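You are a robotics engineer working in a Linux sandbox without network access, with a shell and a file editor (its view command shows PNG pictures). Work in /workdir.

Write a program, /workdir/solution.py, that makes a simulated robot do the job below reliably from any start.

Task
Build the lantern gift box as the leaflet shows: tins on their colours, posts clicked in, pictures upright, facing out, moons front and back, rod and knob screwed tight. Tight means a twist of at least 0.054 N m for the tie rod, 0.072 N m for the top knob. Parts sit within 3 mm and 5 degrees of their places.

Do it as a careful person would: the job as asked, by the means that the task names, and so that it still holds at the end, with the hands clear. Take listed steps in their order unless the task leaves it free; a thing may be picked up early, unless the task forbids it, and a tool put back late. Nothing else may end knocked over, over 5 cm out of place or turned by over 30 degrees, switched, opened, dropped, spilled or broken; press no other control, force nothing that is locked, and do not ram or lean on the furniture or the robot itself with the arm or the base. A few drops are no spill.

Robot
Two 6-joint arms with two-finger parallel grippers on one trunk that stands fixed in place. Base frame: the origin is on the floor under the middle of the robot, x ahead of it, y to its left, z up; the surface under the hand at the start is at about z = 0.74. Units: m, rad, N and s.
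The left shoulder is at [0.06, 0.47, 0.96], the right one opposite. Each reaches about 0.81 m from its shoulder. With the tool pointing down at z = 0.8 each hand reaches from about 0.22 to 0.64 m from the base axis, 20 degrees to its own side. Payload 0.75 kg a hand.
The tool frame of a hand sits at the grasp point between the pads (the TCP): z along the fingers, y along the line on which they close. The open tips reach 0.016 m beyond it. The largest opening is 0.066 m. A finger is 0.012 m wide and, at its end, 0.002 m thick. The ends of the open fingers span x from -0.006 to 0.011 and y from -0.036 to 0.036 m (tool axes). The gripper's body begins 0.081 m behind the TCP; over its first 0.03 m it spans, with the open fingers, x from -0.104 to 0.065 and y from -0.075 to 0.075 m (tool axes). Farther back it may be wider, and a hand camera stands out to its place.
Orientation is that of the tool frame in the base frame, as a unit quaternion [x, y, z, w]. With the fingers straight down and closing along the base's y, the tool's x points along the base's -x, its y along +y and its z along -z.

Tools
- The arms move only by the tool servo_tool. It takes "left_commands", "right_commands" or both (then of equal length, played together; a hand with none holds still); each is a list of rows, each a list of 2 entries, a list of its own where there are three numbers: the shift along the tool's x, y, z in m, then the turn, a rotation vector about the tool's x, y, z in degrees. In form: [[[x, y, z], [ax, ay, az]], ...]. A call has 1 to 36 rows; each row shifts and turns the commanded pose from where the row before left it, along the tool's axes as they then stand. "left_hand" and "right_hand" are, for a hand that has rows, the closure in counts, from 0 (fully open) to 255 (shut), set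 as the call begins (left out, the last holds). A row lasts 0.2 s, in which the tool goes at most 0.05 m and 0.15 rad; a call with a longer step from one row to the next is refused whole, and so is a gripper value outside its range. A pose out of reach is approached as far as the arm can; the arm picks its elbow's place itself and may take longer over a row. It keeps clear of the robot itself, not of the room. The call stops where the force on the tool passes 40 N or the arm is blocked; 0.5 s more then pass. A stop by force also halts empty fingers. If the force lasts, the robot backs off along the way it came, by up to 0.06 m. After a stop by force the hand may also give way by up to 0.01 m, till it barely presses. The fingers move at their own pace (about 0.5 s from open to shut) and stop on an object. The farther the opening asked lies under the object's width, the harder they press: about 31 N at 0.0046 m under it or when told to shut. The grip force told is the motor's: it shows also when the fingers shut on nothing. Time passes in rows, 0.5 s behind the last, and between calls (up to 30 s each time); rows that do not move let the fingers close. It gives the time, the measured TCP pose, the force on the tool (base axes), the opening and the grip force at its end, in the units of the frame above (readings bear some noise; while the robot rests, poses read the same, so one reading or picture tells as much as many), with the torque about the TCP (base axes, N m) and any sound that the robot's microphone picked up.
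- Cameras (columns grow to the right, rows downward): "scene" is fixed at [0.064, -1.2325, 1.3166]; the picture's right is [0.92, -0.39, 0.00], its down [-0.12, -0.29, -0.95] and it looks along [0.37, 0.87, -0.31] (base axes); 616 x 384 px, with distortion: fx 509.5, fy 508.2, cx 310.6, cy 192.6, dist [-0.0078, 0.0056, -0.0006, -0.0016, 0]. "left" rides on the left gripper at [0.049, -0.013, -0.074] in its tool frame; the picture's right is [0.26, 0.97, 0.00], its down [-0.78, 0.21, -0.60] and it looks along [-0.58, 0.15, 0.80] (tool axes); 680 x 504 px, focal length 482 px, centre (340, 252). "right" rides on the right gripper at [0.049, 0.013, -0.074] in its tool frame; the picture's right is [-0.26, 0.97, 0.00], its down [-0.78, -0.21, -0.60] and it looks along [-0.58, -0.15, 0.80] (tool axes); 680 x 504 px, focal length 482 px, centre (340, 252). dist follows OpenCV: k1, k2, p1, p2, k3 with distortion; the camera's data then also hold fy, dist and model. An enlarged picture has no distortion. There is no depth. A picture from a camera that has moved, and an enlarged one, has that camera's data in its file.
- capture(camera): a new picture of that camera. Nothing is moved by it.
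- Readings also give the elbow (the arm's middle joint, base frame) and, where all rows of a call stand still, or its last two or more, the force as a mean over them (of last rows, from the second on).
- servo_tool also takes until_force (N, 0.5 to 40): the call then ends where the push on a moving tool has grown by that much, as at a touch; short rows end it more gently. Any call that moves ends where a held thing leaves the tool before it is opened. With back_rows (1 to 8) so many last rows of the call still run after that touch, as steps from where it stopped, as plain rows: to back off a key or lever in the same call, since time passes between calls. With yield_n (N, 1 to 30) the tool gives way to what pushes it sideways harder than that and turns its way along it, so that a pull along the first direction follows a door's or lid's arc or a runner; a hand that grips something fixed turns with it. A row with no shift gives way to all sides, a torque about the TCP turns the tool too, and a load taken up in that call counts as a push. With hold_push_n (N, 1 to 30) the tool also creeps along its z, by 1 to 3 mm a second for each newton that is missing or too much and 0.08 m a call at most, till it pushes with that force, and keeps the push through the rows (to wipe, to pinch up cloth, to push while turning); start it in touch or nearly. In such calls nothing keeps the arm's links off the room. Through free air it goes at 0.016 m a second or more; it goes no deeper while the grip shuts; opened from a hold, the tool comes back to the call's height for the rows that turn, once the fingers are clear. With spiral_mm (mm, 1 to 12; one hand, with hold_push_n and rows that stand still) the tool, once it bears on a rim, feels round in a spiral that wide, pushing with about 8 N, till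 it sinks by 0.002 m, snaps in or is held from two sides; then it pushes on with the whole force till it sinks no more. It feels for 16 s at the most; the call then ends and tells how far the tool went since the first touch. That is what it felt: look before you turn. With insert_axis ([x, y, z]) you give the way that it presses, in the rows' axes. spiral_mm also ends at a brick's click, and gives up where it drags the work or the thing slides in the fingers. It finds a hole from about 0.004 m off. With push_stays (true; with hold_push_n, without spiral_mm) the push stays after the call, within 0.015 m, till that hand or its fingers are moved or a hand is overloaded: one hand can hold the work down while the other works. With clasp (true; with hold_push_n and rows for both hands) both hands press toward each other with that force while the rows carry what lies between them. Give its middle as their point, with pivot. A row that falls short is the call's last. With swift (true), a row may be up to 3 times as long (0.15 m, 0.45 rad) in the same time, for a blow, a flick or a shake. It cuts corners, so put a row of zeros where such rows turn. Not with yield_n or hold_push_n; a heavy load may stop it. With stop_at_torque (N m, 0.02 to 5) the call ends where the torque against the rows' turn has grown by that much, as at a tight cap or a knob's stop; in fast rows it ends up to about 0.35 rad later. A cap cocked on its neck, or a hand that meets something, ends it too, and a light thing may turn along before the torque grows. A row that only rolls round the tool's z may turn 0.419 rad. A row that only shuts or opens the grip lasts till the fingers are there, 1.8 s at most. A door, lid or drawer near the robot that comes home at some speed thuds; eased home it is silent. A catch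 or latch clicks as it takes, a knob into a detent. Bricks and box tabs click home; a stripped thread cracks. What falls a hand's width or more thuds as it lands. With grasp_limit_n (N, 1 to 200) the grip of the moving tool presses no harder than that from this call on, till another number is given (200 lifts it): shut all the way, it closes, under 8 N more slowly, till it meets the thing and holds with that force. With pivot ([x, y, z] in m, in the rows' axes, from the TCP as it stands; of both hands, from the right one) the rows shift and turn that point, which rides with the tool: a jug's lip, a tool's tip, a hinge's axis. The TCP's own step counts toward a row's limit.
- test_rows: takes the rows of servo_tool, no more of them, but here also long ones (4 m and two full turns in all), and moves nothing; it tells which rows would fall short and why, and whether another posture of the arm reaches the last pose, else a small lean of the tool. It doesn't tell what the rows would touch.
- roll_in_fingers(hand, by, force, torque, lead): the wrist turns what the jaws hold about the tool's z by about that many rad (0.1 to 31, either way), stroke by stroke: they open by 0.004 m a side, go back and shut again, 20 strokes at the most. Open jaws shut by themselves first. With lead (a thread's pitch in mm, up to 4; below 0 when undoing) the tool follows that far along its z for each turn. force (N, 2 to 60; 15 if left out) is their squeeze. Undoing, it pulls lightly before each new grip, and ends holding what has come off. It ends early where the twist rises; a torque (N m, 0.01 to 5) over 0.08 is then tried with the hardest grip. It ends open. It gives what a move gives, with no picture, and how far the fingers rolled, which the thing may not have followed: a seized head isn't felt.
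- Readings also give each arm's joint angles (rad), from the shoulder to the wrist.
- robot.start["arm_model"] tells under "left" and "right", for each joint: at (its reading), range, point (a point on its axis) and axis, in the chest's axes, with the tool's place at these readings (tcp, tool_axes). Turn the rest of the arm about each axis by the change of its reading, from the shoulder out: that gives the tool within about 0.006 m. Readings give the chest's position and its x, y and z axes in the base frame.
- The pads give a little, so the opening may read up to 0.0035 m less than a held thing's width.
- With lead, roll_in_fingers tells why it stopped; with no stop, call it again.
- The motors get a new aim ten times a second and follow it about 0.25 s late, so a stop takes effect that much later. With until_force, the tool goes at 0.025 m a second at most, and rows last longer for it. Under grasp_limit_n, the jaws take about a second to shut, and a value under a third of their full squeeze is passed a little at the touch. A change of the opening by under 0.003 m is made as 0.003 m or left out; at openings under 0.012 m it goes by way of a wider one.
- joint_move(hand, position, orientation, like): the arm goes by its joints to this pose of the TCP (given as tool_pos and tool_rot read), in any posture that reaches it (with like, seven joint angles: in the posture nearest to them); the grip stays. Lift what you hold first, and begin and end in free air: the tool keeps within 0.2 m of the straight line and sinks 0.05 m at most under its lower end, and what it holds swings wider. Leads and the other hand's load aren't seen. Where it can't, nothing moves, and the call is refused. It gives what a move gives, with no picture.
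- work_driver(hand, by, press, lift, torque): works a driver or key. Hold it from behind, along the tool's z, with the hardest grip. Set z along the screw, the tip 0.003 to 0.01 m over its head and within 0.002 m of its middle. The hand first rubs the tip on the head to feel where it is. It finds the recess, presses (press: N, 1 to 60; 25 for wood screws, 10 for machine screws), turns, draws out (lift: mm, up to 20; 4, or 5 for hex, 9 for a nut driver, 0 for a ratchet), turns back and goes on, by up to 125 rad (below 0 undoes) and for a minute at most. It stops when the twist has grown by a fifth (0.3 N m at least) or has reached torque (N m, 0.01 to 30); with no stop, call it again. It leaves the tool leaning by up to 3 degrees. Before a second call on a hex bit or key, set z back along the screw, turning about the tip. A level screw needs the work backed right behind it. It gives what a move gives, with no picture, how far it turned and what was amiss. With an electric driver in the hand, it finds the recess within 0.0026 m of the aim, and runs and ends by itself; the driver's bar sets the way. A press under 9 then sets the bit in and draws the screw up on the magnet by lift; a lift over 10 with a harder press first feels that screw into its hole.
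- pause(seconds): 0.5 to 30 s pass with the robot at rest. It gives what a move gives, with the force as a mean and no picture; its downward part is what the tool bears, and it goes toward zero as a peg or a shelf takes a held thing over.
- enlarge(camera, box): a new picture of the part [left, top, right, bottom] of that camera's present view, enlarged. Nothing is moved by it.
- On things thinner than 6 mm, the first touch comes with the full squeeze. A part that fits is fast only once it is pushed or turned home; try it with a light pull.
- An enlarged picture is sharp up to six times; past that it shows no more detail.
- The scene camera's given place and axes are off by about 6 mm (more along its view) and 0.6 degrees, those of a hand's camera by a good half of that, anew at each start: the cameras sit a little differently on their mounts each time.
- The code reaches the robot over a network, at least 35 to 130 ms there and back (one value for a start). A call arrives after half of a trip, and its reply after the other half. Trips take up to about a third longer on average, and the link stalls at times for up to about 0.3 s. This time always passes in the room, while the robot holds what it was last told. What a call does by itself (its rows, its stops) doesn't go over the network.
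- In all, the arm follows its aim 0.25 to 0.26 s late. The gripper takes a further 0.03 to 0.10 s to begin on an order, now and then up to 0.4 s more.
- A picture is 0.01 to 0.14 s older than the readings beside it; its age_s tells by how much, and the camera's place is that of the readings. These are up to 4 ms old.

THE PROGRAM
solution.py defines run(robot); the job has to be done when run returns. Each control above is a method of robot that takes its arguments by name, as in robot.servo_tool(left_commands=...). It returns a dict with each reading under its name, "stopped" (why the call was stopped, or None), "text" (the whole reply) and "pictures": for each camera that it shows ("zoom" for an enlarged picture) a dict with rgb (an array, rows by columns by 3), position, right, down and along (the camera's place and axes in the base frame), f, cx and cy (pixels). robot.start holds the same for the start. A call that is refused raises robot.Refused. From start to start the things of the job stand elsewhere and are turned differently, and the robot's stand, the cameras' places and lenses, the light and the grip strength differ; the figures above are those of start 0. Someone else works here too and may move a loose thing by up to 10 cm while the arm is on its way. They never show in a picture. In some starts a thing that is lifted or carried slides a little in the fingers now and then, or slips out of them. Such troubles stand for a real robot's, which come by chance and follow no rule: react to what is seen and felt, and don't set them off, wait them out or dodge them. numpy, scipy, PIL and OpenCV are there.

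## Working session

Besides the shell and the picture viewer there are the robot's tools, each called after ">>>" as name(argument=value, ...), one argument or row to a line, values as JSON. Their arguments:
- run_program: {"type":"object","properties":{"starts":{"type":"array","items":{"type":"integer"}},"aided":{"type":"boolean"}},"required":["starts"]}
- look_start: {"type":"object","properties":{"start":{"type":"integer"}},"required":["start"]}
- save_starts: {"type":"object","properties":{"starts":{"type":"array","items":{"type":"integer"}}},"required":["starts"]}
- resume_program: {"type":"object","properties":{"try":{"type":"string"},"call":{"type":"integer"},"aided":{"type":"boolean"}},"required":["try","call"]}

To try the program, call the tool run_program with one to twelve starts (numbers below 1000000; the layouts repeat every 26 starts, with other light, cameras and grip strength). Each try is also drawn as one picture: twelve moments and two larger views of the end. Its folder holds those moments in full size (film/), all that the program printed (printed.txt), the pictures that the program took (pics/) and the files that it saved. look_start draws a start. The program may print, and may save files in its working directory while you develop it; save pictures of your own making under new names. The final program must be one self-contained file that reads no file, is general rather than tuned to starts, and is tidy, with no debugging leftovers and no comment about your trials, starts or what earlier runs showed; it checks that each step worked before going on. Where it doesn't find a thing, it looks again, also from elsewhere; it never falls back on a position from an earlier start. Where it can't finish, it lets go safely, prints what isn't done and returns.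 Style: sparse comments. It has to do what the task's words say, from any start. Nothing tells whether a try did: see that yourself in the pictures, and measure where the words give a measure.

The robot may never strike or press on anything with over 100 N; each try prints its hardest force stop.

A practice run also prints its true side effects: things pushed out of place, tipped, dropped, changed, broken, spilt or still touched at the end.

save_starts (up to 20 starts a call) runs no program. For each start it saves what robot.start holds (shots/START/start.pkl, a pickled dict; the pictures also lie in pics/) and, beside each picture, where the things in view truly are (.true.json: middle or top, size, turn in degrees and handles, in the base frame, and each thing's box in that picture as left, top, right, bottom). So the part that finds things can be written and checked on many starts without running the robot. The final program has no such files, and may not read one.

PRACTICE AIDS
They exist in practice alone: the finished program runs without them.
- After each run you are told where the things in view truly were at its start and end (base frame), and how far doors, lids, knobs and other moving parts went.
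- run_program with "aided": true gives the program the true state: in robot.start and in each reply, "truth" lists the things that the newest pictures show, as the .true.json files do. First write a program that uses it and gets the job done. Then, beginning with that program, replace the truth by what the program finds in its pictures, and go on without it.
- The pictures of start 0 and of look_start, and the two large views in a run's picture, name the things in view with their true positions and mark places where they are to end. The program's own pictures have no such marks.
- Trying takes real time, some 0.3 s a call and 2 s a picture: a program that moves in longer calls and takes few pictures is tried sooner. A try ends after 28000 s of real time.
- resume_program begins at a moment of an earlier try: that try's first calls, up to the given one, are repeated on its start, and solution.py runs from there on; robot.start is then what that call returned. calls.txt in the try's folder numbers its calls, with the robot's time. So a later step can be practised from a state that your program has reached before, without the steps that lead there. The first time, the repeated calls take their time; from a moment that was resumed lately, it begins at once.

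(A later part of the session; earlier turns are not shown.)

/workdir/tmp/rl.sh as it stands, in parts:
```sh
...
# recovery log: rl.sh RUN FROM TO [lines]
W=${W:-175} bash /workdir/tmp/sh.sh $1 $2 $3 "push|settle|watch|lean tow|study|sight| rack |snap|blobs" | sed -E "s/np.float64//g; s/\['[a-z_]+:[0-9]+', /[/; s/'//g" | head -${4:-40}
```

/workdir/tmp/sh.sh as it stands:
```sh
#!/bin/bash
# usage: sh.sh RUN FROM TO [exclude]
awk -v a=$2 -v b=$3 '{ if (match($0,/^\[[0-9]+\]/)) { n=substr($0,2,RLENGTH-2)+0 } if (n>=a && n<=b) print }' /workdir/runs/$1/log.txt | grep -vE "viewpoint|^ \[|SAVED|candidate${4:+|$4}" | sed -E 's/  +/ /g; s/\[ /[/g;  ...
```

>>> run_program(
  starts=[112,113,114,115,116,117,118,119,120,121,122,123],
  aided=true,
)

```text
start 112: the program ran to its end; ended at 1747 s after 858 calls; force stops 3, the hardest at 44 N; side effects: none; picture: runs/067_start112/film.png
truly, at the start (base frame, m): lantern base middle [0.543, -0.003, 0.76], turned -96.0 degrees; tea tin middle [0.449, 0.223, 0.799], turned -92.0 degrees; tea tin middle [0.454, 0.359, 0.799], turned -92.0 degrees; tea tin middle [0.446, 0.155, 0.799], turned -92.0 degrees; tea tin middle [0.451, 0.291, 0.799], turned -92.0 degrees; moon panel middle [0.608, 0.319, 0.815], turned -92.0 degrees; blossom panel middle [0.602, 0.183, 0.815], turned -92.0 degrees; moon panel middle [0.67, 0.316, 0.815], turned -92.0 degrees; blossom panel middle [0.665, 0.18, 0.815], turned -92.0 degrees; large roof middle [0.62, -0.26, 0.775], turned -100.0 degrees; small roof middle [0.46, -0.19, 0.766], turned -100.0 degrees; corner post middle [0.527, 0.306, 0.825], turned -92.0 degrees; corner post middle [0.525, 0.254, 0.825], turned -92.0 degrees; corner post middle [0.523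, 0.202, 0.825], turned -92.0 degrees; corner post middle [0.521, 0.15, 0.825], turned -92.0 degrees; tie rod middle [0.529, 0.358, 0.852], turned -92.0 degrees
truly, at the end (base frame, m): lantern base middle [0.28, -0.019, 0.76], turned -91.0 degrees; tea tin middle [0.252, 0.011, 0.8], turned -135.0 degrees; tea tin middle [0.251, -0.048, 0.8], turned -91.0 degrees; tea tin middle [0.31, -0.048, 0.8], turned -135.0 degrees; tea tin middle [0.31, 0.011, 0.8], turned -89.0 degrees; moon panel middle [0.346, -0.019, 0.836], turned 90.0 degrees; blossom panel middle [0.279, -0.084, 0.836], turned -1.0 degrees; moon panel middle [0.214, -0.018, 0.836], turned -91.0 degrees; blossom panel middle [0.281, 0.047, 0.836], turned 179.0 degrees; large roof middle [0.62, -0.26, 0.775], turned -100.0 degrees; small roof middle [0.46, -0.19, 0.766], turned -100.0 degrees; corner post middle [0.214, -0.084, 0.83], turned 91.0 degrees; corner post middle [0.346, -0.085, 0.83], turned -91.0 degrees; corner post middle [0.215, 0.048, 0.83], turned -91.0 degrees; corner post middle [0.347, 0.047, 0.83], turned -90.0 degrees; tie rod middle [0.28, -0.019, 0.879], turned -76.0 degrees

start 113: the program ran to its end; ended at 2270 s after 1193 calls; force stops 0; side effects: none; picture: runs/067_start113/film.png
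truly, at the start (base frame, m): lantern base middle [0.516, -0.007, 0.76], turned -91.0 degrees; tea tin middle [0.441, 0.211, 0.799], turned -92.0 degrees; tea tin middle [0.445, 0.347, 0.799], turned -92.0 degrees; tea tin middle [0.44, 0.143, 0.799], turned -92.0 degrees; tea tin middle [0.443, 0.279, 0.799], turned -92.0 degrees; moon panel middle [0.599, 0.309, 0.815], turned -92.0 degrees; blossom panel middle [0.595, 0.173, 0.815], turned -92.0 degrees; moon panel middle [0.662, 0.307, 0.815], turned -92.0 degrees; blossom panel middle [0.658, 0.171, 0.815], turned -92.0 degrees; large roof middle [0.637, -0.246, 0.775], turned -91.0 degrees; small roof middle [0.422, -0.196, 0.766], turned -167.0 degrees; corner post middle [0.519, 0.295, 0.825], turned -92.0 degrees; corner post middle [0.517, 0.243, 0.825], turned -92.0 degrees; corner post middle [0.516, 0.191, 0.825], turned -92.0 degrees; corner post middle [0.514, 0.139, 0.825], turned -92.0 degrees; tie rod middle [0.52, 0.347, 0.852], turned -92.0 degrees
truly, at the end (base frame, m): lantern base middle [0.287, -0.001, 0.76], turned -95.0 degrees; moon panel middle [0.222, 0.004, 0.836], turned -95.0 degrees; blossom panel middle [0.293, 0.065, 0.836], turned 175.0 degrees; large roof middle [0.286, -0.001, 0.92], turned -5.0 degrees; small roof middle [0.287, -0.001, 0.958], turned -5.0 degrees; corner post middle [0.216, -0.062, 0.83], turned 85.0 degrees; corner post middle [0.227, 0.07, 0.83], turned -96.0 degrees; corner post middle [0.358, 0.059, 0.83], turned -95.0 degrees; top knob middle [0.287, -0.001, 0.994], turned -168.0 degrees; lantern parts stand middle [0.539, 0.234, 0.753], turned -83.0 degrees
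the top knob capped

start 114: the program ran to its end; ended at 1862 s after 882 calls; force stops 0; side effects: none; picture: runs/067_start114/film.png
truly, at the start (base frame, m): lantern base middle [0.533, 0.0, 0.76], turned 88.0 degrees; tea tin middle [0.455, 0.226, 0.799], turned -90.0 degrees; tea tin middle [0.455, 0.362, 0.799], turned -90.0 degrees; tea tin middle [0.455, 0.158, 0.799], turned -90.0 degrees; tea tin middle [0.455, 0.294, 0.799], turned -90.0 degrees; moon panel middle [0.61, 0.328, 0.815], turned -90.0 degrees; blossom panel middle [0.61, 0.192, 0.815], turned -90.0 degrees; moon panel middle [0.673, 0.328, 0.815], turned -90.0 degrees; blossom panel middle [0.673, 0.192, 0.815], turned -90.0 degrees; large roof middle [0.64, -0.245, 0.775], turned -90.0 degrees; small roof middle [0.428, -0.168, 0.766], turned 96.0 degrees; corner post middle [0.53, 0.312, 0.825], turned -90.0 degrees; corner post middle [0.53, 0.26, 0.825], turned -90.0 degrees; corner post middle [0.53, 0.208, 0.825], turned -90.0 degrees; corner post middle [0.53, 0.156, 0.825], turned -90.0 degrees; tie rod middle [0.53, 0.364, 0.852], turned -90.0 degrees
truly, at the end (base frame, m): lantern base middle [0.28, 0.001, 0.76], turned 88.0 degrees; tea tin middle [0.308, -0.029, 0.8], turned -135.0 degrees; tea tin middle [0.31, 0.028, 0.8], turned -94.0 degrees; tea tin middle [0.25, -0.027, 0.8], turned -92.0 degrees; moon panel middle [0.346, -0.001, 0.836], turned 88.0 degrees; blossom panel middle [0.278, -0.064, 0.836], turned -2.0 degrees; moon panel middle [0.215, 0.005, 0.836], turned -92.0 degrees; blossom panel middle [0.283, 0.068, 0.836], turned 177.0 degrees; large roof middle [0.526, -0.084, 0.778], turned -55.0 degrees; small roof middle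 [0.427, -0.168, 0.766], turned 95.0 degrees; corner post middle [0.211, -0.062, 0.83], turned 88.0 degrees; corner post middle [0.343, -0.067, 0.83], turned 87.0 degrees; corner post middle [0.217, 0.07, 0.83], turned -92.0 degrees; corner post middle [0.349, 0.064, 0.83], turned -92.0 degrees; tie rod middle [0.28, 0.001, 0.879], turned -78.0 degrees; top knob middle [0.475, -0.315, 0.767], turned -90.0 degrees
the large roof a roof is nowhere to be seen

start 115: the program ran to its end; ended at 1737 s after 858 calls; force stops 0; side effects: none; picture: runs/067_start115/film.png
truly, at the start (base frame, m): lantern base middle [0.616, -0.118, 0.76], turned 177.0 degrees; tea tin middle [0.455, 0.126, 0.799], turned -90.0 degrees; tea tin middle [0.455, 0.262, 0.799], turned -90.0 degrees; tea tin middle [0.455, 0.058, 0.799], turned -90.0 degrees; tea tin middle [0.455, 0.194, 0.799], turned -90.0 degrees; moon panel middle [0.61, 0.228, 0.815], turned -90.0 degrees; blossom panel middle [0.61, 0.092, 0.815], turned -90.0 degrees; moon panel middle [0.673, 0.228, 0.815], turned -90.0 degrees; blossom panel middle [0.673, 0.092, 0.815], turned -90.0 degrees; large roof middle [0.625, -0.343, 0.775], turned -89.0 degrees; small roof middle [0.44, -0.27, 0.766], turned 84.0 degrees; corner post middle [0.53, 0.212, 0.825], turned -90.0 degrees; corner post middle [0.53, 0.16, 0.825], turned -90.0 degrees; corner post middle [0.53, 0.108, 0.825], turned -90.0 degrees; corner post middle [0.53, 0.056, 0.825], turned -90.0 degrees; tie rod middle [0.53, 0.264, 0.852], turned -90.0 degrees
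truly, at the end (base frame, m): lantern base middle [0.282, -0.022, 0.76], turned 178.0 degrees; tea tin middle [0.312, 0.007, 0.8], turned -90.0 degrees; tea tin middle [0.254, 0.009, 0.8], turned -93.0 degrees; tea tin middle [0.252, -0.049, 0.8], turned -48.0 degrees; tea tin middle [0.311, -0.051, 0.8], turned -135.0 degrees; moon panel middle [0.281, -0.087, 0.836], turned -2.0 degrees; blossom panel middle [0.347, -0.023, 0.836], turned 88.0 degrees; moon panel middle [0.284, 0.045, 0.836], turned 178.0 degrees; blossom panel middle [0.216, -0.019, 0.836], turned -92.0 degrees; large roof middle [0.625, -0.343, 0.775], turned -89.0 degrees; small roof middle [0.44, -0.27, 0.766], turned 84.0 degrees; corner post middle [0.214, -0.085, 0.83], turned 88.0 degrees; corner post middle [0.346, -0.09, 0.83], turned -92.0 degrees; corner post middle [0.218, 0.046, 0.83], turned -92.0 degrees; corner post middle [0.35, 0.042, 0.83], turned 178.0 degrees; tie rod middle [0.282, -0.022, 0.879], turned -62.0 degrees

start 116: the program ran to its end; ended at 1207 s after 628 calls; force stops 0; side effects: none; picture: runs/067_start116/film.png
truly, at the start (base frame, m): lantern base middle [0.492, -0.101, 0.76], turned -102.0 degrees; tea tin middle [0.468, 0.124, 0.799], turned -88.0 degrees; tea tin middle [0.462, 0.259, 0.799], turned -88.0 degrees; tea tin middle [0.471, 0.056, 0.799], turned -88.0 degrees; tea tin middle [0.465, 0.191, 0.799], turned -88.0 degrees; moon panel middle [0.619, 0.232, 0.815], turned -88.0 degrees; blossom panel middle [0.625, 0.096, 0.815], turned -88.0 degrees; moon panel middle [0.681, 0.235, 0.815], turned -88.0 degrees; blossom panel middle [0.687, 0.099, 0.815], turned -88.0 degrees; large roof middle [0.593,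 -0.395, 0.775], turned 89.0 degrees; small roof middle [0.425, -0.298, 0.766], turned 99.0 degrees; corner post middle [0.539, 0.213, 0.825], turned -88.0 degrees; corner post middle [0.542, 0.161, 0.825], turned -88.0 degrees; corner post middle [0.544, 0.109, 0.825], turned -88.0 degrees; corner post middle [0.546, 0.057, 0.825], turned -88.0 degrees; tie rod middle [0.537, 0.265, 0.852], turned -88.0 degrees
truly, at the end (base frame, m): lantern base middle [0.274, 0.006, 0.76], turned -91.0 degrees; tea tin middle [0.244, -0.023, 0.8], turned -93.0 degrees; tea tin middle [0.302, -0.023, 0.8], turned -131.0 degrees; tea tin middle [0.303, 0.034, 0.8], turned -91.0 degrees; moon panel middle [0.339, 0.006, 0.836], turned 89.0 degrees; blossom panel middle [0.273, -0.059, 0.836], turned -1.0 degrees; moon panel middle [0.208, 0.008, 0.836], turned -91.0 degrees; blossom panel middle [0.275, 0.073, 0.836], turned 179.0 degrees; large roof middle [0.593, -0.395, 0.775], turned 89.0 degrees; small roof middle [0.425, -0.298, 0.766], turned 99.0 degrees; corner post middle [0.207, -0.059, 0.83], turned 89.0 degrees; corner post middle [0.339, -0.061, 0.83], turned 180.0 degrees; corner post middle [0.208, 0.073, 0.83], turned 179.0 degrees; corner post middle [0.34, 0.071, 0.83], turned 178.0 degrees; tie rod middle [0.274, 0.006, 0.879], turned -62.0 degrees; top knob middle [0.457, -0.396, 0.763], turned 116.0 degrees

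start 117: the program ran to its end; ended at 1526 s after 756 calls; force stops 0; side effects: none; picture: runs/067_start117/film.png
truly, at the start (base frame, m): lantern base middle [0.492, -0.108, 0.76], turned 11.0 degrees; tea tin middle [0.468, 0.118, 0.799], turned -84.0 degrees; tea tin middle [0.454, 0.253, 0.799], turned -84.0 degrees; tea tin middle [0.474, 0.05, 0.799], turned -84.0 degrees; tea tin middle [0.461, 0.185, 0.799], turned -84.0 degrees; moon panel middle [0.612, 0.234, 0.815], turned -84.0 degrees; blossom panel middle [0.625, 0.099, 0.815], turned -84.0 degrees; moon panel middle [0.674, 0.24, 0.815], turned -84.0 degrees; blossom panel middle [0.688, 0.105, 0.815], turned -84.0 degrees; large roof middle [0.625, -0.344, 0.775], turned -90.0 degrees; small roof middle [0.426, -0.327, 0.766], turned 176.0 degrees; corner post middle [0.534, 0.211, 0.825], turned -84.0 degrees; corner post middle [0.539, 0.159, 0.825], turned -84.0 degrees; corner post middle [0.544, 0.107, 0.825], turned -84.0 degrees; corner post middle [0.549, 0.055, 0.825], turned -84.0 degrees; tie rod middle [0.529, 0.262, 0.852], turned -84.0 degrees
truly, at the end (base frame, m): lantern base middle [0.29, -0.011, 0.76], turned -1.0 degrees; tea tin middle [0.261, -0.039, 0.8], turned -47.0 degrees; tea tin middle [0.319, -0.041, 0.8], turned -94.0 degrees; tea tin middle [0.32, 0.017, 0.8], turned 133.0 degrees; tea tin middle [0.262, 0.018, 0.8], turned -135.0 degrees; moon panel middle [0.289, -0.077, 0.836], turned -2.0 degrees; blossom panel middle [0.356, -0.013, 0.836], turned 89.0 degrees; moon panel middle [0.292, 0.055, 0.836], turned 179.0 degrees; blossom panel middle [0.224, -0.009, 0.836], turned -92.0 degrees; large roof middle [0.625, -0.344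, 0.775], turned -90.0 degrees; small roof middle [0.426, -0.327, 0.766], turned 176.0 degrees; corner post middle [0.223, -0.075, 0.83], turned 89.0 degrees; corner post middle [0.354, -0.079, 0.83], turned -91.0 degrees; corner post middle [0.226, 0.057, 0.83], turned -91.0 degrees; corner post middle [0.358, 0.053, 0.83], turned -93.0 degrees; tie rod middle [0.29, -0.011, 0.879], turned -61.0 degrees

start 118: the program ran to its end; ended at 1990 s after 1033 calls; force stops 0; side effects: none; picture: runs/067_start118/film.png
truly, at the start (base frame, m): lantern base middle [0.5, -0.122, 0.76], turned 83.0 degrees; tea tin middle [0.47, 0.128, 0.799], turned -94.0 degrees; tea tin middle [0.479, 0.264, 0.799], turned -94.0 degrees; tea tin middle [0.465, 0.06, 0.799], turned -94.0 degrees; tea tin middle [0.474, 0.196, 0.799], turned -94.0 degrees; moon panel middle [0.631, 0.219, 0.815], turned -94.0 degrees; blossom panel middle [0.622, 0.083, 0.815], turned -94.0 degrees; moon panel middle [0.694, 0.215, 0.815], turned -94.0 degrees; blossom panel middle [0.685, 0.079, 0.815], turned -94.0 degrees; large roof middle [0.623, -0.366, 0.775], turned -95.0 degrees; small roof middle [0.457, -0.31, 0.766], turned -95.0 degrees; corner post middle [0.551, 0.209, 0.825], turned -94.0 degrees; corner post middle [0.547, 0.157, 0.825], turned -94.0 degrees; corner post middle [0.543, 0.105, 0.825], turned -94.0 degrees; corner post middle [0.54, 0.053, 0.825], turned -94.0 degrees; tie rod middle [0.554, 0.26, 0.852], turned -94.0 degrees
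truly, at the end (base frame, m): lantern base middle [0.3, -0.006, 0.76], turned 97.0 degrees; blossom panel middle [0.307, -0.072, 0.836], turned 7.0 degrees; moon panel middle [0.235, -0.014, 0.836], turned -83.0 degrees; blossom panel middle [0.292, 0.059, 0.836], turned -173.0 degrees; large roof middle [0.299, -0.006, 0.92], turned 7.0 degrees; small roof middle [0.299, -0.006, 0.958], turned 6.0 degrees; corner post middle [0.242, -0.08, 0.83], turned 96.0 degrees; corner post middle [0.373, -0.064, 0.83], turned -83.0 degrees; corner post middle [0.226, 0.052, 0.83], turned -174.0 degrees; corner post middle [0.357, 0.067, 0.83], turned -174.0 degrees; top knob middle [0.299, -0.006, 0.994], turned -71.0 degrees; orange t-shirt middle [0.471, 0.618, 0.776], its own corners (two of the hem, then the upper outer ends) [[0.475, 0.539, 0.745], [0.467, 0.611, 0.745], [0.569, 0.667, 0.745], [0.394, 0.563, 0.745]], the middle of its top edge [0.493, 0.702, 0.749], 20% lying open; garment tub middle [0.48, 0.615, 0.782], turned 0.0 degrees; roof board middle [0.558, -0.361, 0.747], turned -95.0 degrees
putting the rack back the base isn't where it was

start 119: the program ran to its end; ended at 1808 s after 878 calls; force stops 4, the hardest at 53 N; side effects: none; picture: runs/067_start119/film.png
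truly, at the start (base frame, m): lantern base middle [0.559, -0.065, 0.76], turned -93.0 degrees; tea tin middle [0.466, 0.17, 0.799], turned -90.0 degrees; tea tin middle [0.465, 0.306, 0.799], turned -90.0 degrees; tea tin middle [0.466, 0.102, 0.799], turned -90.0 degrees; tea tin middle [0.466, 0.238, 0.799], turned -90.0 degrees; moon panel middle [0.621, 0.273, 0.815], turned -90.0 degrees; blossom panel middle [0.621, 0.137, 0.815], turned -90.0 degrees; moon panel middle [0.683, 0.273, 0.815], turned -90.0 degrees; blossom panel middle [0.684, 0.137, 0.815], turned -90.0 degrees; large roof middle [0.623, -0.322, 0.775], turned -95.0 degrees; small roof middle [0.435, -0.245, 0.766], turned -24.0 degrees; corner post middle [0.541, 0.256, 0.825], turned -90.0 degrees; corner post middle [0.541, 0.204, 0.825], turned -90.0 degrees; corner post middle [0.541, 0.152, 0.825], turned -90.0 degrees; corner post middle [0.541, 0.1, 0.825], turned -90.0 degrees; tie rod middle [0.54, 0.308, 0.852], turned -90.0 degrees
truly, at the end (base frame, m): lantern base middle [0.269, 0.002, 0.76], turned -94.0 degrees; tea tin middle [0.3, 0.03, 0.8], turned -92.0 degrees; moon panel middle [0.335, -0.002, 0.836], turned 86.0 degrees; blossom panel middle [0.265, -0.063, 0.836], turned -4.0 degrees; moon panel middle [0.286, 0.153, 0.741], turned -3.0 degrees; blossom panel middle [0.657, 0.166, 0.815], turned -78.0 degrees; large roof middle [0.623, -0.322, 0.775], turned -95.0 degrees; small roof middle [0.435, -0.245, 0.766], turned -24.0 degrees; corner post middle [0.199, -0.06, 0.83], turned 86.0 degrees; corner post middle [0.331, -0.068, 0.83], turned -94.0 degrees; corner post middle [0.208, 0.072, 0.83], turned -93.0 degrees; corner post middle [0.339, 0.064,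 0.83], turned 176.0 degrees; tie rod middle [0.269, 0.002, 0.879], turned -79.0 degrees; top knob middle [0.461, -0.403, 0.763], turned 64.0 degrees; roof board middle [0.558, -0.317, 0.747], turned -95.0 degrees; orange t-shirt middle [0.471, 0.668, 0.776], its own corners (two of the hem, then the upper outer ends) [[0.475, 0.589, 0.745], [0.467, 0.661, 0.745], [0.569, 0.717, 0.745], [0.394, 0.613, 0.745]], the middle of its top edge [0.493, 0.752, 0.749], 20% lying open
panel 3 a fallen panel is hemmed in

start 120: the program ran to its end; ended at 1712 s after 834 calls; force stops 1, the hardest at 44 N; side effects: none; picture: runs/067_start120/film.png
truly, at the start (base frame, m): lantern base middle [0.548, -0.067, 0.76], turned -159.0 degrees; tea tin middle [0.455, 0.176, 0.799], turned -90.0 degrees; tea tin middle [0.455, 0.312, 0.799], turned -90.0 degrees; tea tin middle [0.455, 0.108, 0.799], turned -90.0 degrees; tea tin middle [0.455, 0.244, 0.799], turned -90.0 degrees; moon panel middle [0.61, 0.278, 0.815], turned -90.0 degrees; blossom panel middle [0.61, 0.142, 0.815], turned -90.0 degrees; moon panel middle [0.673, 0.278, 0.815], turned -90.0 degrees; blossom panel middle [0.673, 0.142, 0.815], turned -90.0 degrees; large roof middle [0.626, -0.321, 0.775], turned -93.0 degrees; small roof middle [0.459, -0.269, 0.766], turned -93.0 degrees; corner post middle [0.53, 0.262, 0.825], turned -90.0 degrees; corner post middle [0.53, 0.21, 0.825], turned -90.0 degrees; corner post middle [0.53, 0.158, 0.825], turned -90.0 degrees; corner post middle [0.53, 0.106, 0.825], turned -90.0 degrees; tie rod middle [0.53, 0.314, 0.852], turned -90.0 degrees
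truly, at the end (base frame, m): lantern base middle [0.289, -0.018, 0.76], turned 178.0 degrees; tea tin middle [0.317, -0.048, 0.8], turned -135.0 degrees; moon panel middle [0.287, -0.083, 0.836], turned -2.0 degrees; blossom panel middle [0.354, -0.02, 0.836], turned 88.0 degrees; moon panel middle [0.291, 0.048, 0.836], turned 178.0 degrees; blossom panel middle [0.29, 0.131, 0.741], turned -2.0 degrees; large roof middle [0.626, -0.321, 0.775], turned -93.0 degrees; small roof middle [0.459, -0.269, 0.766], turned -93.0 degrees; corner post middle [0.22, -0.082, 0.83], turned 89.0 degrees; corner post middle [0.352, -0.086, 0.83], turned 88.0 degrees; corner post middle [0.225, 0.05, 0.83], turned -93.0 degrees; corner post middle [0.357, 0.046, 0.83], turned -92.0 degrees; tie rod middle [0.289, -0.018, 0.879], turned -77.0 degrees; top knob middle [0.457, -0.381, 0.767], turned -93.0 degrees; roof board middle [0.561, -0.317, 0.747], turned -93.0 degrees; orange t-shirt middle [0.471, 0.668, 0.776], its own corners (two of the hem, then the upper outer ends) [[0.475, 0.589, 0.745], [0.467, 0.661, 0.745], [0.569, 0.717, 0.745], [0.394, 0.613, 0.745]], the middle of its top edge [0.493, 0.752, 0.749], 20% lying open
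panel 4 the base isn't where it was

start 121: the program ran to its end; ended at 1450 s after 754 calls; force stops 0; side effects: none; picture: runs/067_start121/film.png
truly, at the start (base frame, m): lantern base middle [0.527, -0.011, 0.76], turned -103.0 degrees; tea tin middle [0.446, 0.222, 0.799], turned -92.0 degrees; tea tin middle [0.451, 0.358, 0.799], turned -92.0 degrees; tea tin middle [0.443, 0.154, 0.799], turned -92.0 degrees; tea tin middle [0.448, 0.29, 0.799], turned -92.0 degrees; moon panel middle [0.605, 0.318, 0.815], turned -92.0 degrees; blossom panel middle [0.599, 0.182, 0.815], turned -92.0 degrees; moon panel middle [0.667, 0.315, 0.815], turned -92.0 degrees; blossom panel middle [0.662, 0.179, 0.815], turned -92.0 degrees; large roof middle [0.64, -0.245, 0.775], turned -90.0 degrees; small roof middle [0.424, -0.194, 0.766], turned 87.0 degrees; corner post middle [0.524, 0.305, 0.825], turned -92.0 degrees; corner post middle [0.522, 0.253, 0.825], turned -92.0 degrees; corner post middle [0.52, 0.201, 0.825], turned -92.0 degrees; corner post middle [0.518, 0.149, 0.825], turned -92.0 degrees; tie rod middle [0.526, 0.357, 0.852], turned -92.0 degrees
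truly, at the end (base frame, m): lantern base middle [0.282, -0.003, 0.76], turned -91.0 degrees; tea tin middle [0.253, 0.027, 0.8], turned -92.0 degrees; tea tin middle [0.253, -0.032, 0.8], turned -93.0 degrees; tea tin middle [0.311, -0.032, 0.8], turned -130.0 degrees; tea tin middle [0.311, 0.025, 0.8], turned -91.0 degrees; moon panel middle [0.347, -0.005, 0.836], turned 89.0 degrees; blossom panel middle [0.281, -0.068, 0.836], turned -1.0 degrees; moon panel middle [0.216, -0.002, 0.836], turned -91.0 degrees; blossom panel middle [0.283, 0.063, 0.836], turned 179.0 degrees; large roof middle [0.64, -0.245, 0.775], turned -90.0 degrees; small roof middle [0.424, -0.194, 0.766], turned 87.0 degrees; corner post middle [0.215, -0.068, 0.83], turned 89.0 degrees; corner post middle [0.217, 0.064, 0.83], turned -91.0 degrees; corner post middle [0.349, 0.062, 0.83], turned -91.0 degrees; tie rod middle [0.282, -0.003, 0.879], turned -76.0 degrees; top knob middle [0.458, -0.385, 0.754], turned 9.0 degrees

start 122: the program ran to its end; ended at 1789 s after 867 calls; force stops 0; side effects: none; picture: runs/067_start122/film.png
truly, at the start (base frame, m): lantern base middle [0.523, 0.002, 0.76], turned -176.0 degrees; tea tin middle [0.459, 0.224, 0.799], turned -89.0 degrees; tea tin middle [0.455, 0.36, 0.799], turned -89.0 degrees; tea tin middle [0.461, 0.156, 0.799], turned -89.0 degrees; tea tin middle [0.457, 0.292, 0.799], turned -89.0 degrees; moon panel middle [0.611, 0.33, 0.815], turned -89.0 degrees; blossom panel middle [0.615, 0.194, 0.815], turned -89.0 degrees; moon panel middle [0.674, 0.331, 0.815], turned -89.0 degrees; blossom panel middle [0.677, 0.195, 0.815], turned -89.0 degrees; large roof middle [0.64, -0.245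, 0.775], turned -90.0 degrees; small roof middle [0.437, -0.19, 0.766], turned -120.0 degrees; corner post middle [0.532, 0.312, 0.825], turned -89.0 degrees; corner post middle [0.533, 0.26, 0.825], turned -89.0 degrees; corner post middle [0.534, 0.208, 0.825], turned -89.0 degrees; corner post middle [0.536, 0.156, 0.825], turned -89.0 degrees; tie rod middle [0.53, 0.364, 0.852], turned -89.0 degrees
truly, at the end (base frame, m): lantern base middle [0.27, -0.015, 0.76], turned 180.0 degrees; tea tin middle [0.299, 0.014, 0.8], turned -90.0 degrees; tea tin middle [0.241, 0.015, 0.8], turned -92.0 degrees; tea tin middle [0.241, -0.043, 0.8], turned -45.0 degrees; tea tin middle [0.299, -0.044, 0.8], turned -133.0 degrees; moon panel middle [0.269, -0.08, 0.836], turned 0.0 degrees; blossom panel middle [0.335, -0.014, 0.836], turned 90.0 degrees; moon panel middle [0.269, 0.052, 0.836], turned 180.0 degrees; blossom panel middle [0.203, -0.015, 0.836], turned -90.0 degrees; large roof middle [0.64, -0.245, 0.775], turned -90.0 degrees; small roof middle [0.437, -0.19, 0.766], turned -120.0 degrees; corner post middle [0.204, -0.081, 0.83], turned 90.0 degrees; corner post middle [0.336, -0.081, 0.83], turned 90.0 degrees; corner post middle [0.204, 0.051, 0.83], turned -90.0 degrees; corner post middle [0.336, 0.051, 0.83], turned -90.0 degrees; tie rod middle [0.27, -0.015, 0.879], turned -75.0 degrees

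start 123: the program ran to its end; ended at 1720 s after 807 calls; force stops 0; side effects: none; picture: runs/067_start123/film.png
truly, at the start (base frame, m): lantern base middle [0.53, -0.021, 0.76], turned -73.0 degrees; tea tin middle [0.451, 0.223, 0.799], turned -93.0 degrees; tea tin middle [0.459, 0.359, 0.799], turned -93.0 degrees; tea tin middle [0.447, 0.156, 0.799], turned -93.0 degrees; tea tin middle [0.455, 0.291, 0.799], turned -93.0 degrees; moon panel middle [0.612, 0.316, 0.815], turned -93.0 degrees; blossom panel middle [0.604, 0.18, 0.815], turned -93.0 degrees; moon panel middle [0.675, 0.312, 0.815], turned -93.0 degrees; blossom panel middle [0.666, 0.176, 0.815], turned -93.0 degrees; large roof middle [0.64, -0.245, 0.775], turned -90.0 degrees; small roof middle [0.47, -0.203, 0.766], turned -90.0 degrees; corner post middle [0.531, 0.305, 0.825], turned -93.0 degrees; corner post middle [0.528, 0.253, 0.825], turned -93.0 degrees; corner post middle [0.525, 0.201, 0.825], turned -93.0 degrees; corner post middle [0.522, 0.149, 0.825], turned -93.0 degrees; tie rod middle [0.534, 0.357, 0.852], turned -93.0 degrees
truly, at the end (base frame, m): lantern base middle [0.275, 0.002, 0.76], turned -91.0 degrees; tea tin middle [0.247, 0.031, 0.8], turned -92.0 degrees; tea tin middle [0.246, -0.026, 0.8], turned -92.0 degrees; tea tin middle [0.304, -0.027, 0.8], turned -136.0 degrees; tea tin middle [0.305, 0.03, 0.8], turned -92.0 degrees; moon panel middle [0.341, 0.0, 0.836], turned 89.0 degrees; blossom panel middle [0.273, -0.063, 0.836], turned -1.0 degrees; moon panel middle [0.209, 0.004, 0.836], turned -91.0 degrees; blossom panel middle [0.278, 0.069, 0.836], turned 179.0 degrees; large roof middle [0.49, -0.058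, 0.783], turned -46.0 degrees; small roof middle [0.473, -0.204, 0.766], turned -93.0 degrees; corner post middle [0.208, -0.062, 0.83], turned 89.0 degrees; corner post middle [0.34, -0.065, 0.83], turned -92.0 degrees; corner post middle [0.211, 0.07, 0.83], turned -91.0 degrees; corner post middle [0.343, 0.067, 0.83], turned -91.0 degrees; tie rod middle [0.275, 0.002, 0.879], turned -75.0 degrees
the large roof a roof is nowhere to be seen
```

```bash
cd /workdir; for s in 112 113 114 115 116 117 118 119 120 121 122 123; do echo "== $s"; grep -hE "DROP|OUTCOME|RETRY|STOP|tip0" runs/067_start$s/log.txt | sed -E "s/  +/ /g; s/\(the readings.*stop\)//; s/the commanded.*//; s/:[0-9]+'//g; s/'//g" | cut -c1-150 | grep -v "dropped on purpose"; done
```

```text
== 112
[553] DROP panel way [0.25 0.07 0.89]
[604] left servo_tool STOP stopped in row 4 (left hand): the force on the tool passed its limit at 44 N ; 
[604] tip0 [133.23 1.04 2.18] [0.8 2.2 3.5]
[606] RETRY the panel isnt between the fingers [place_panel, pick_up_panel, tip_up]
[626] left servo_tool STOP stopped in row 6 (left hand): the force on the tool passed its limit at 44 N ; 
[626] tip0 [139.07 1.19 2.42] [0.4 2.5 5. ]
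[628] RETRY the panel isnt between the fingers [place_panel, pick_up_panel, tip_up]
[648] tip0 [128.02 0.19 2.5 ] [-13.2 20.8 18.3]
[686] OUTCOME panel 3 late ok 173
[716] DROP panel way [0.42 0.16 0.86]
[785] left servo_tool STOP stopped in row 4 (left hand): the force on the tool passed its limit at 42 N ; 
[785] tip0 [131.02 1.06 2.29] [-0.9 2.3 4.1]
[787] RETRY the panel isnt between the fingers [place_panel, pick_up_panel, tip_up]
[812] tip0 [125.67 -5.88 2.6 ] [-7.2 17.6 12.2]
[850] OUTCOME panel 4 way ok 164
== 113
[704] right servo_tool STOP stopped in row 6 (right hand): the held thing left the tool; 
[704] RETRY the large roof slipped from the fingers [place_roof, travel, follow, follow, send, call, call]
[749] OUTCOME the large roof way ok 61
[762] DROP small roof way [ 0.28 -0. 1.05]
[793] RETRY the small roof has slid in the fingers [place_roof, mind]
[827] OUTCOME the small roof way ok 78
[845] DROP knob way [ 0.27 -0.02 1.06]
[1024] right servo_tool STOP stopped in row 1 (right hand): the held thing left the tool; 
[1024] RETRY the knob isnt between the fingers [place_knob, screw]
[1065] RETRY the knob isnt in its place [place_knob, screw]
[1101] RETRY the knob isnt in its place [place_knob, screw]
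[1139] RETRY the knob isnt in its place [place_knob, screw]
[1176] RETRY the knob isnt in its place [place_knob, screw]
[1188] OUTCOME the top knob way capped 361
== 114
[267] RETRY the post has slid in the fingers [place_post, lead_in, mind]
[595] RETRY a panel sticks in its grooves [place_panel, slot_panel]
[736] DROP large roof way [ 0.53 -0.08 0.94]
[756] RETRY a roof is nowhere to be seen [recover, find_part, find_part, find_roofs]
[772] RETRY a roof is nowhere to be seen [recover, find_part, find_part, find_roofs]
[787] RETRY a roof is nowhere to be seen [recover, find_part, find_part, find_roofs]
[802] RETRY a roof is nowhere to be seen [recover, find_part, find_part, find_roofs]
[817] RETRY a roof is nowhere to be seen [recover, find_part, find_part, find_roofs]
[832] RETRY a roof is nowhere to be seen [recover, find_part, find_part, find_roofs]
[847] RETRY a roof is nowhere to be seen [recover, find_part, find_part, find_roofs]
[862] RETRY a roof is nowhere to be seen [recover, find_part, find_part, find_roofs]
[877] RETRY a roof is nowhere to be seen [recover, find_part, find_part, find_roofs]
[877] OUTCOME the large roof way a roof is nowhere to be seen 158
== 115
[510] RETRY the panel has slid in the fingers [place_panel, slot_panel, mind]
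[585] DROP panel lift [0.59 0.11 0.76]
[646] OUTCOME panel 2 lift ok 88
[703] DROP panel way [0.3 0.22 0.81]
[768] tip0 [126.52 -4.66 3.05] [-5.1 15.7 12. ]
[770] RETRY the panel isnt between the fingers [place_panel, pick_up_panel, tip_up]
[790] tip0 [124.32 -9.03 3.64] [-6.7 18.2 13.1]
[792] RETRY the panel isnt between the fingers [place_panel, pick_up_panel, tip_up]
[812] tip0 [127.73 -1.56 3.56] [-8.5 19.2 15.7]
[850] OUTCOME panel 4 way ok 158
== 116
[555] DROP panel lift [0.65 0.14 0.75]
[620] OUTCOME panel 4 lift ok 77
== 117
[474] DROP panel way [0.29 0.27 0.83]
[550] tip0 [116.73 -2.6 2.79] [-7.3 14.8 12.6]
[594] OUTCOME panel 1 late ok 143
== 118
[644] DROP large roof lift [ 0.62 -0.37 0.78]
[695] OUTCOME the large roof lift ok 67
[708] DROP small roof lift [ 0.46 -0.31 0.77]
[754] OUTCOME the small roof lift ok 59
[773] DROP knob way [ 0.42 -0.11 0.96]
[784] RETRY the right hand finds no place to look from [recover, find_part, find_part, find_knob, study_knob, look, viewpoint]
[791] RETRY the right hand finds no place to look from [recover, find_part, find_part, find_knob, study_knob, look, viewpoint]
[798] RETRY the right hand finds no place to look from [recover, find_part, find_part, find_knob, study_knob, look, viewpoint]
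[805] RETRY the right hand finds no place to look from [recover, find_part, find_part, find_knob, study_knob, look, viewpoint]
[960] OUTCOME the top knob way ok 206
[964] RETRY the base isnt where it was [place_base, slide, confirm]
[971] RETRY the base isnt where it was [place_base, slide, confirm]
[978] RETRY the base isnt where it was [place_base, slide, confirm]
[985] RETRY the base isnt where it was [place_base, slide, confirm]
[992] RETRY the base isnt where it was [place_base, slide, confirm]
[999] RETRY the base isnt where it was [place_base, slide, confirm]
[1006] RETRY the base isnt where it was [place_base, slide, confirm]
[1013] RETRY the base isnt where it was [place_base, slide, confirm]
[1020] RETRY the base isnt where it was [place_base, slide, confirm]
[1028] RETRY the base isnt where it was [place_base, slide, confirm]
[1028] OUTCOME putting the rack back None the base isnt where it was 68
== 119
[498] DROP panel lift [0.62 0.27 0.77]
[559] OUTCOME panel 1 lift ok 70
[638] DROP panel way [0.49 0.11 0.95]
[734] left servo_tool STOP stopped in row 5 (left hand): the force on the tool passed its limit at 50 N ; 
[734] tip0 [135.36 2.6 2.87] [-1. 0.2 1.5]
[736] RETRY the panel isnt between the fingers [place_panel, pick_up_panel, tip_up]
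[758] left servo_tool STOP stopped in row 5 (left hand): the force on the tool passed its limit at 53 N ; 
[758] tip0 [135.3 1.27 3.01] [-1.7 0.8 0.2]
[760] RETRY the panel isnt between the fingers [place_panel, pick_up_panel, tip_up]
[780] left servo_tool STOP stopped in row 5 (left hand): the force on the tool passed its limit at 49 N ; 
[780] tip0 [135.47 2.83 2.84] [-1.4 0.7 1. ]
[782] RETRY the panel isnt between the fingers [place_panel, pick_up_panel, tip_up]
[802] left servo_tool STOP stopped in row 4 (left hand): the force on the tool passed its limit at 47 N ; 
[802] tip0 [134.16 0.52 2.59] [-0.9 0.3 1.1]
[804] RETRY the panel isnt between the fingers [place_panel, pick_up_panel, tip_up]
[824] tip0 [126.98 -3.89 2.51] [-5. 15.5 9.7]
[826] RETRY the panel isnt between the fingers [place_panel, pick_up_panel, tip_up]
[865] RETRY the base isnt where it was [place_base, calibrate]
[869] RETRY a fallen panel is hemmed in [place_panel, pick_up_panel, drag_panel]
[871] RETRY a fallen panel is hemmed in [place_panel, pick_up_panel, drag_panel]
[873] RETRY a fallen panel is hemmed in [place_panel, pick_up_panel, drag_panel]
[873] OUTCOME panel 3 way a fallen panel is hemmed in 248
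== 120
[174] RETRY the post has slid in the fingers [place_post, lead_in, mind]
[557] DROP panel way [0.33 0.2 0.85]
[606] tip0 [126.8 -1.86 2.72] [-8.8 18.5 15.4]
[664] OUTCOME panel 3 way ok 135
[686] DROP panel way [0.26 0.25 0.95]
[752] left servo_tool STOP stopped in row 6 (left hand): the force on the tool passed its limit at 44 N ; 
[752] tip0 [130.88 -4.71 3.48] [ 1.1 -1.3 -0.9]
[754] RETRY the panel isnt between the fingers [place_panel, pick_up_panel, tip_up]
[772] RETRY the base isnt where it was [place_base, slide, confirm]
[780] RETRY the base isnt where it was [place_base, slide, confirm]
[788] RETRY the base isnt where it was [place_base, slide, confirm]
[796] RETRY the base isnt where it was [place_base, slide, confirm]
[804] RETRY the base isnt where it was [place_base, slide, confirm]
[812] RETRY the base isnt where it was [place_base, slide, confirm]
[820] RETRY the base isnt where it was [place_base, slide, confirm]
[828] RETRY the base isnt where it was [place_base, slide, confirm]
[828] OUTCOME panel 4 late the base isnt where it was 164
== 121
[316] RETRY the post doesnt go in [place_post, lead_in]
[645] DROP panel lift [0.66 0.19 0.76]
[710] RETRY the panel has slid in the fingers [place_panel, slot_panel, mind]
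[746] OUTCOME panel 4 lift ok 111
== 122
[24] RETRY the base isnt where it was [survey_base, calibrate]
[565] DROP panel way [0.26 0.24 0.84]
[682] tip0 [118.85 -2.59 4.88] [-8.2 16.1 12.9]
[684] RETRY the panel isnt between the fingers [place_panel, pick_up_panel, tip_up]
[706] tip0 [117.56 -4.33 4.77] [-7. 14.3 11.8]
[708] RETRY the panel isnt between the fingers [place_panel, pick_up_panel, tip_up]
[728] tip0 [119.69 -1.45 2.83] [-8.2 16.9 12.8]
[776] RETRY the panel has slid in the fingers [place_panel, slot_panel, mind]
[815] OUTCOME panel 3 way ok 278
== 123
[536] RETRY the panel isnt where it was [place_panel, take, grasp, confirm]
[661] DROP large roof way [ 0.48 -0.06 0.98]
[681] RETRY a roof is nowhere to be seen [recover, find_part, find_part, find_roofs]
[697] RETRY a roof is nowhere to be seen [recover, find_part, find_part, find_roofs]
[712] RETRY a roof is nowhere to be seen [recover, find_part, find_part, find_roofs]
[727] RETRY a roof is nowhere to be seen [recover, find_part, find_part, find_roofs]
[742] RETRY a roof is nowhere to be seen [recover, find_part, find_part, find_roofs]
[757] RETRY a roof is nowhere to be seen [recover, find_part, find_part, find_roofs]
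[772] RETRY a roof is nowhere to be seen [recover, find_part, find_part, find_roofs]
[787] RETRY a roof is nowhere to be seen [recover, find_part, find_part, find_roofs]
[802] RETRY a roof is nowhere to be seen [recover, find_part, find_part, find_roofs]
[802] OUTCOME the large roof way a roof is nowhere to be seen 158
```

```bash
cd /workdir && W=200 bash tmp/sh.sh 067_start119 826 873 "study|blobs|settle"; echo; W=170 bash tmp/sh.sh 067_start113 985 1068 "study|blobs|settle"; echo;  W=200 bash tmp/sh.sh 067_start120 760 782 "study|blobs|settle"
```

```text
[826] gripped 0.0
[826] RETRY the panel isn't between the fingers ['place_panel:2545', 'pick_up_panel:2509', 'tip_up:2499']
[833] sight right base 578 0.67 [0.56 -2.42 0.03 -0.02 -0.12 -0.68]
[836] sight left rack 417 0.99 [0.32 0.22 0.26 -0.05 -0.04 0.05]
[840] TRUTH (True, None) moon panel [0.28, 0.13, 0.74] 3.0 err [2.87 -3.09 0.06] axis [-0.05 1. 0.01] None
[840] hold right [66.8 66. 154.31] [0.17 -0. -0.98] 3 3
[844] confirm base (63, 1.0) [2.23 -1.62 -0.03 -0.01 0.01 0.2 ]
[850] pinch 0.01 [-2.65 -6.21 0.58]
[851] dragged None [-6.38 -13.08 -0.97] [6.99 1.33 3.34] [1.15 -0.72 -0.33]
[852] dragged None [-7.58 -13.97 -0.82] [6.39 -1.22 3.42] [1.09 -0.82 -0.31]
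[853] dragged None [-8.38 -11.14 -0.98] [6.11 -1.25 3.36] [1.02 -0.92 -0.59]
[854] dragged None [-8.81 -11.05 -1.21] [4.09 -2.76 3.02] [0.78 -1.05 -0.81]
[855] dragged None [-3.51 11.37 -0.4 ] [4.41 -2.63 3.2 ] [0.5 -1.18 -1.42]
[856] dragged None [-3.54 13.75 -0.03] [3.78 -2.34 3.03] [0.17 -1.4 -1.61]
[857] dragged None [-3.25 14.56 -0.53] [0.83 -0.07 2.43] [0.08 -1.34 -1.78]
[863] sight right base 304 0.37 [2.93 -1.28 -0.65 -0.11 -0.65 0.23]
[865] sight right base 201 0.22 [-5.28 9.88 -2.14 3.24 0.83 -2.82]
[865] RETRY the base isn't where it was ['place_base:2001', 'calibrate:1562']
[869] sight right base 599 0.71 [3.05 -3.84 1.16 0.15 -0.15 -0.63]
[869] RETRY a fallen panel is hemmed in ['place_panel:2545', 'pick_up_panel:2511', 'drag_panel:2446']
[871] RETRY a fallen panel is hemmed in ['place_panel:2545', 'pick_up_panel:2511', 'drag_panel:2446']
[873] RETRY a fallen panel is hemmed in ['place_panel:2545', 'pick_up_panel:2511', 'drag_panel:2446']
[873] OUTCOME panel 3 way a fallen panel is hemmed in 248

[988] turned 38.99 0.07 0.02 []
[995] turned 39.43 0.06 0.02 [-0.01]
[999] turned 39.88 0.12 0.02 [0.05]
[1003] turned 40.32 0.06 0.02 [-0.01]
[1009] turned 40.76 0.09 0.02 [0.02]
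[1015] turned 41.2 0.06 0.02 [-0.01]
[1019] turned 41.65 0.1 0.02 [0.03]
[1020] right servo_tool right hand out of reach, approached as far as the arm can: row 1 (row 1: the arm can't take that pose from this posture; short by 0.0 m and 0.05 r
[1024] right servo_tool STOP stopped in row 1 (right hand): the held thing left the tool; the commanded pose is now the measured one 
[1024] RETRY the knob isn't between the fingers ['place_knob:2646', 'screw:2342']
[1032] seated knob (57, 0.72) [0.6 -0.13 -0.21 0.03 0.14 0. ] [-0.34 1.67 -0.41 -0.06 0.06 0.15]
[1035] confirm knob (92, 0.91) [0.15 -0.74 -0.32 0.02 -0.05 0. ]
[1043] gripped 27.0 [-0.14 -0.42 -0.07 0.19 -0.03 0.1 ]
[1044] turned 42.09 0.16 0.02 [0.09]
[1050] turned 42.54 0.22 0.02 [0.15]
[1054] turned 42.98 0.06 0.02 [-0.01]
[1062] turned 43.42 0.17 0.02 [0.1]
[1065] seated knob (0, 0.0) [0. 0. 0. 0. 0. 0.] [0. 0. 0. 0. 0. -0.]
[1065] RETRY the knob isn't in its place ['place_knob:2646', 'screw:2350']

[761] sight right base 693 0.67 [-3.88 -2.39 0.18 -0.04 0.01 0.44]
[764] sight left rack 465 1.0 [0.24 -0.33 -0.12 -0.02 -0.07 -0.05]
[768] TRUTH (True, None) blossom panel [0.29, 0.13, 0.74] -2.0 err [-7.62 0.38 1.6 ] axis [-0.03 -1. -0.01] None
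[768] hold right [-0.49 0.75 236.96] [-0.04 0.17 -0.98] 3 3
[772] confirm base (8, 1.0) [-0.41 0. 0.01 0. 0.01 0.09]
[772] RETRY the base isn't where it was ['place_base:1996', 'slide:1952', 'confirm:1666']
[777] sight right base 627 0.7 [-3.64 -4.19 0.1 0.09 0.01 -0.19]
[777] hold right [-0.49 0.75 236.96] [-0.04 0.17 -0.98] 3 3
[780] confirm base (7, 1.0) [-0.52 0. 0.02 0. 0.01 0.13]
[780] RETRY the base isn't where it was ['place_base:1996', 'slide:1952', 'confirm:1666']
```

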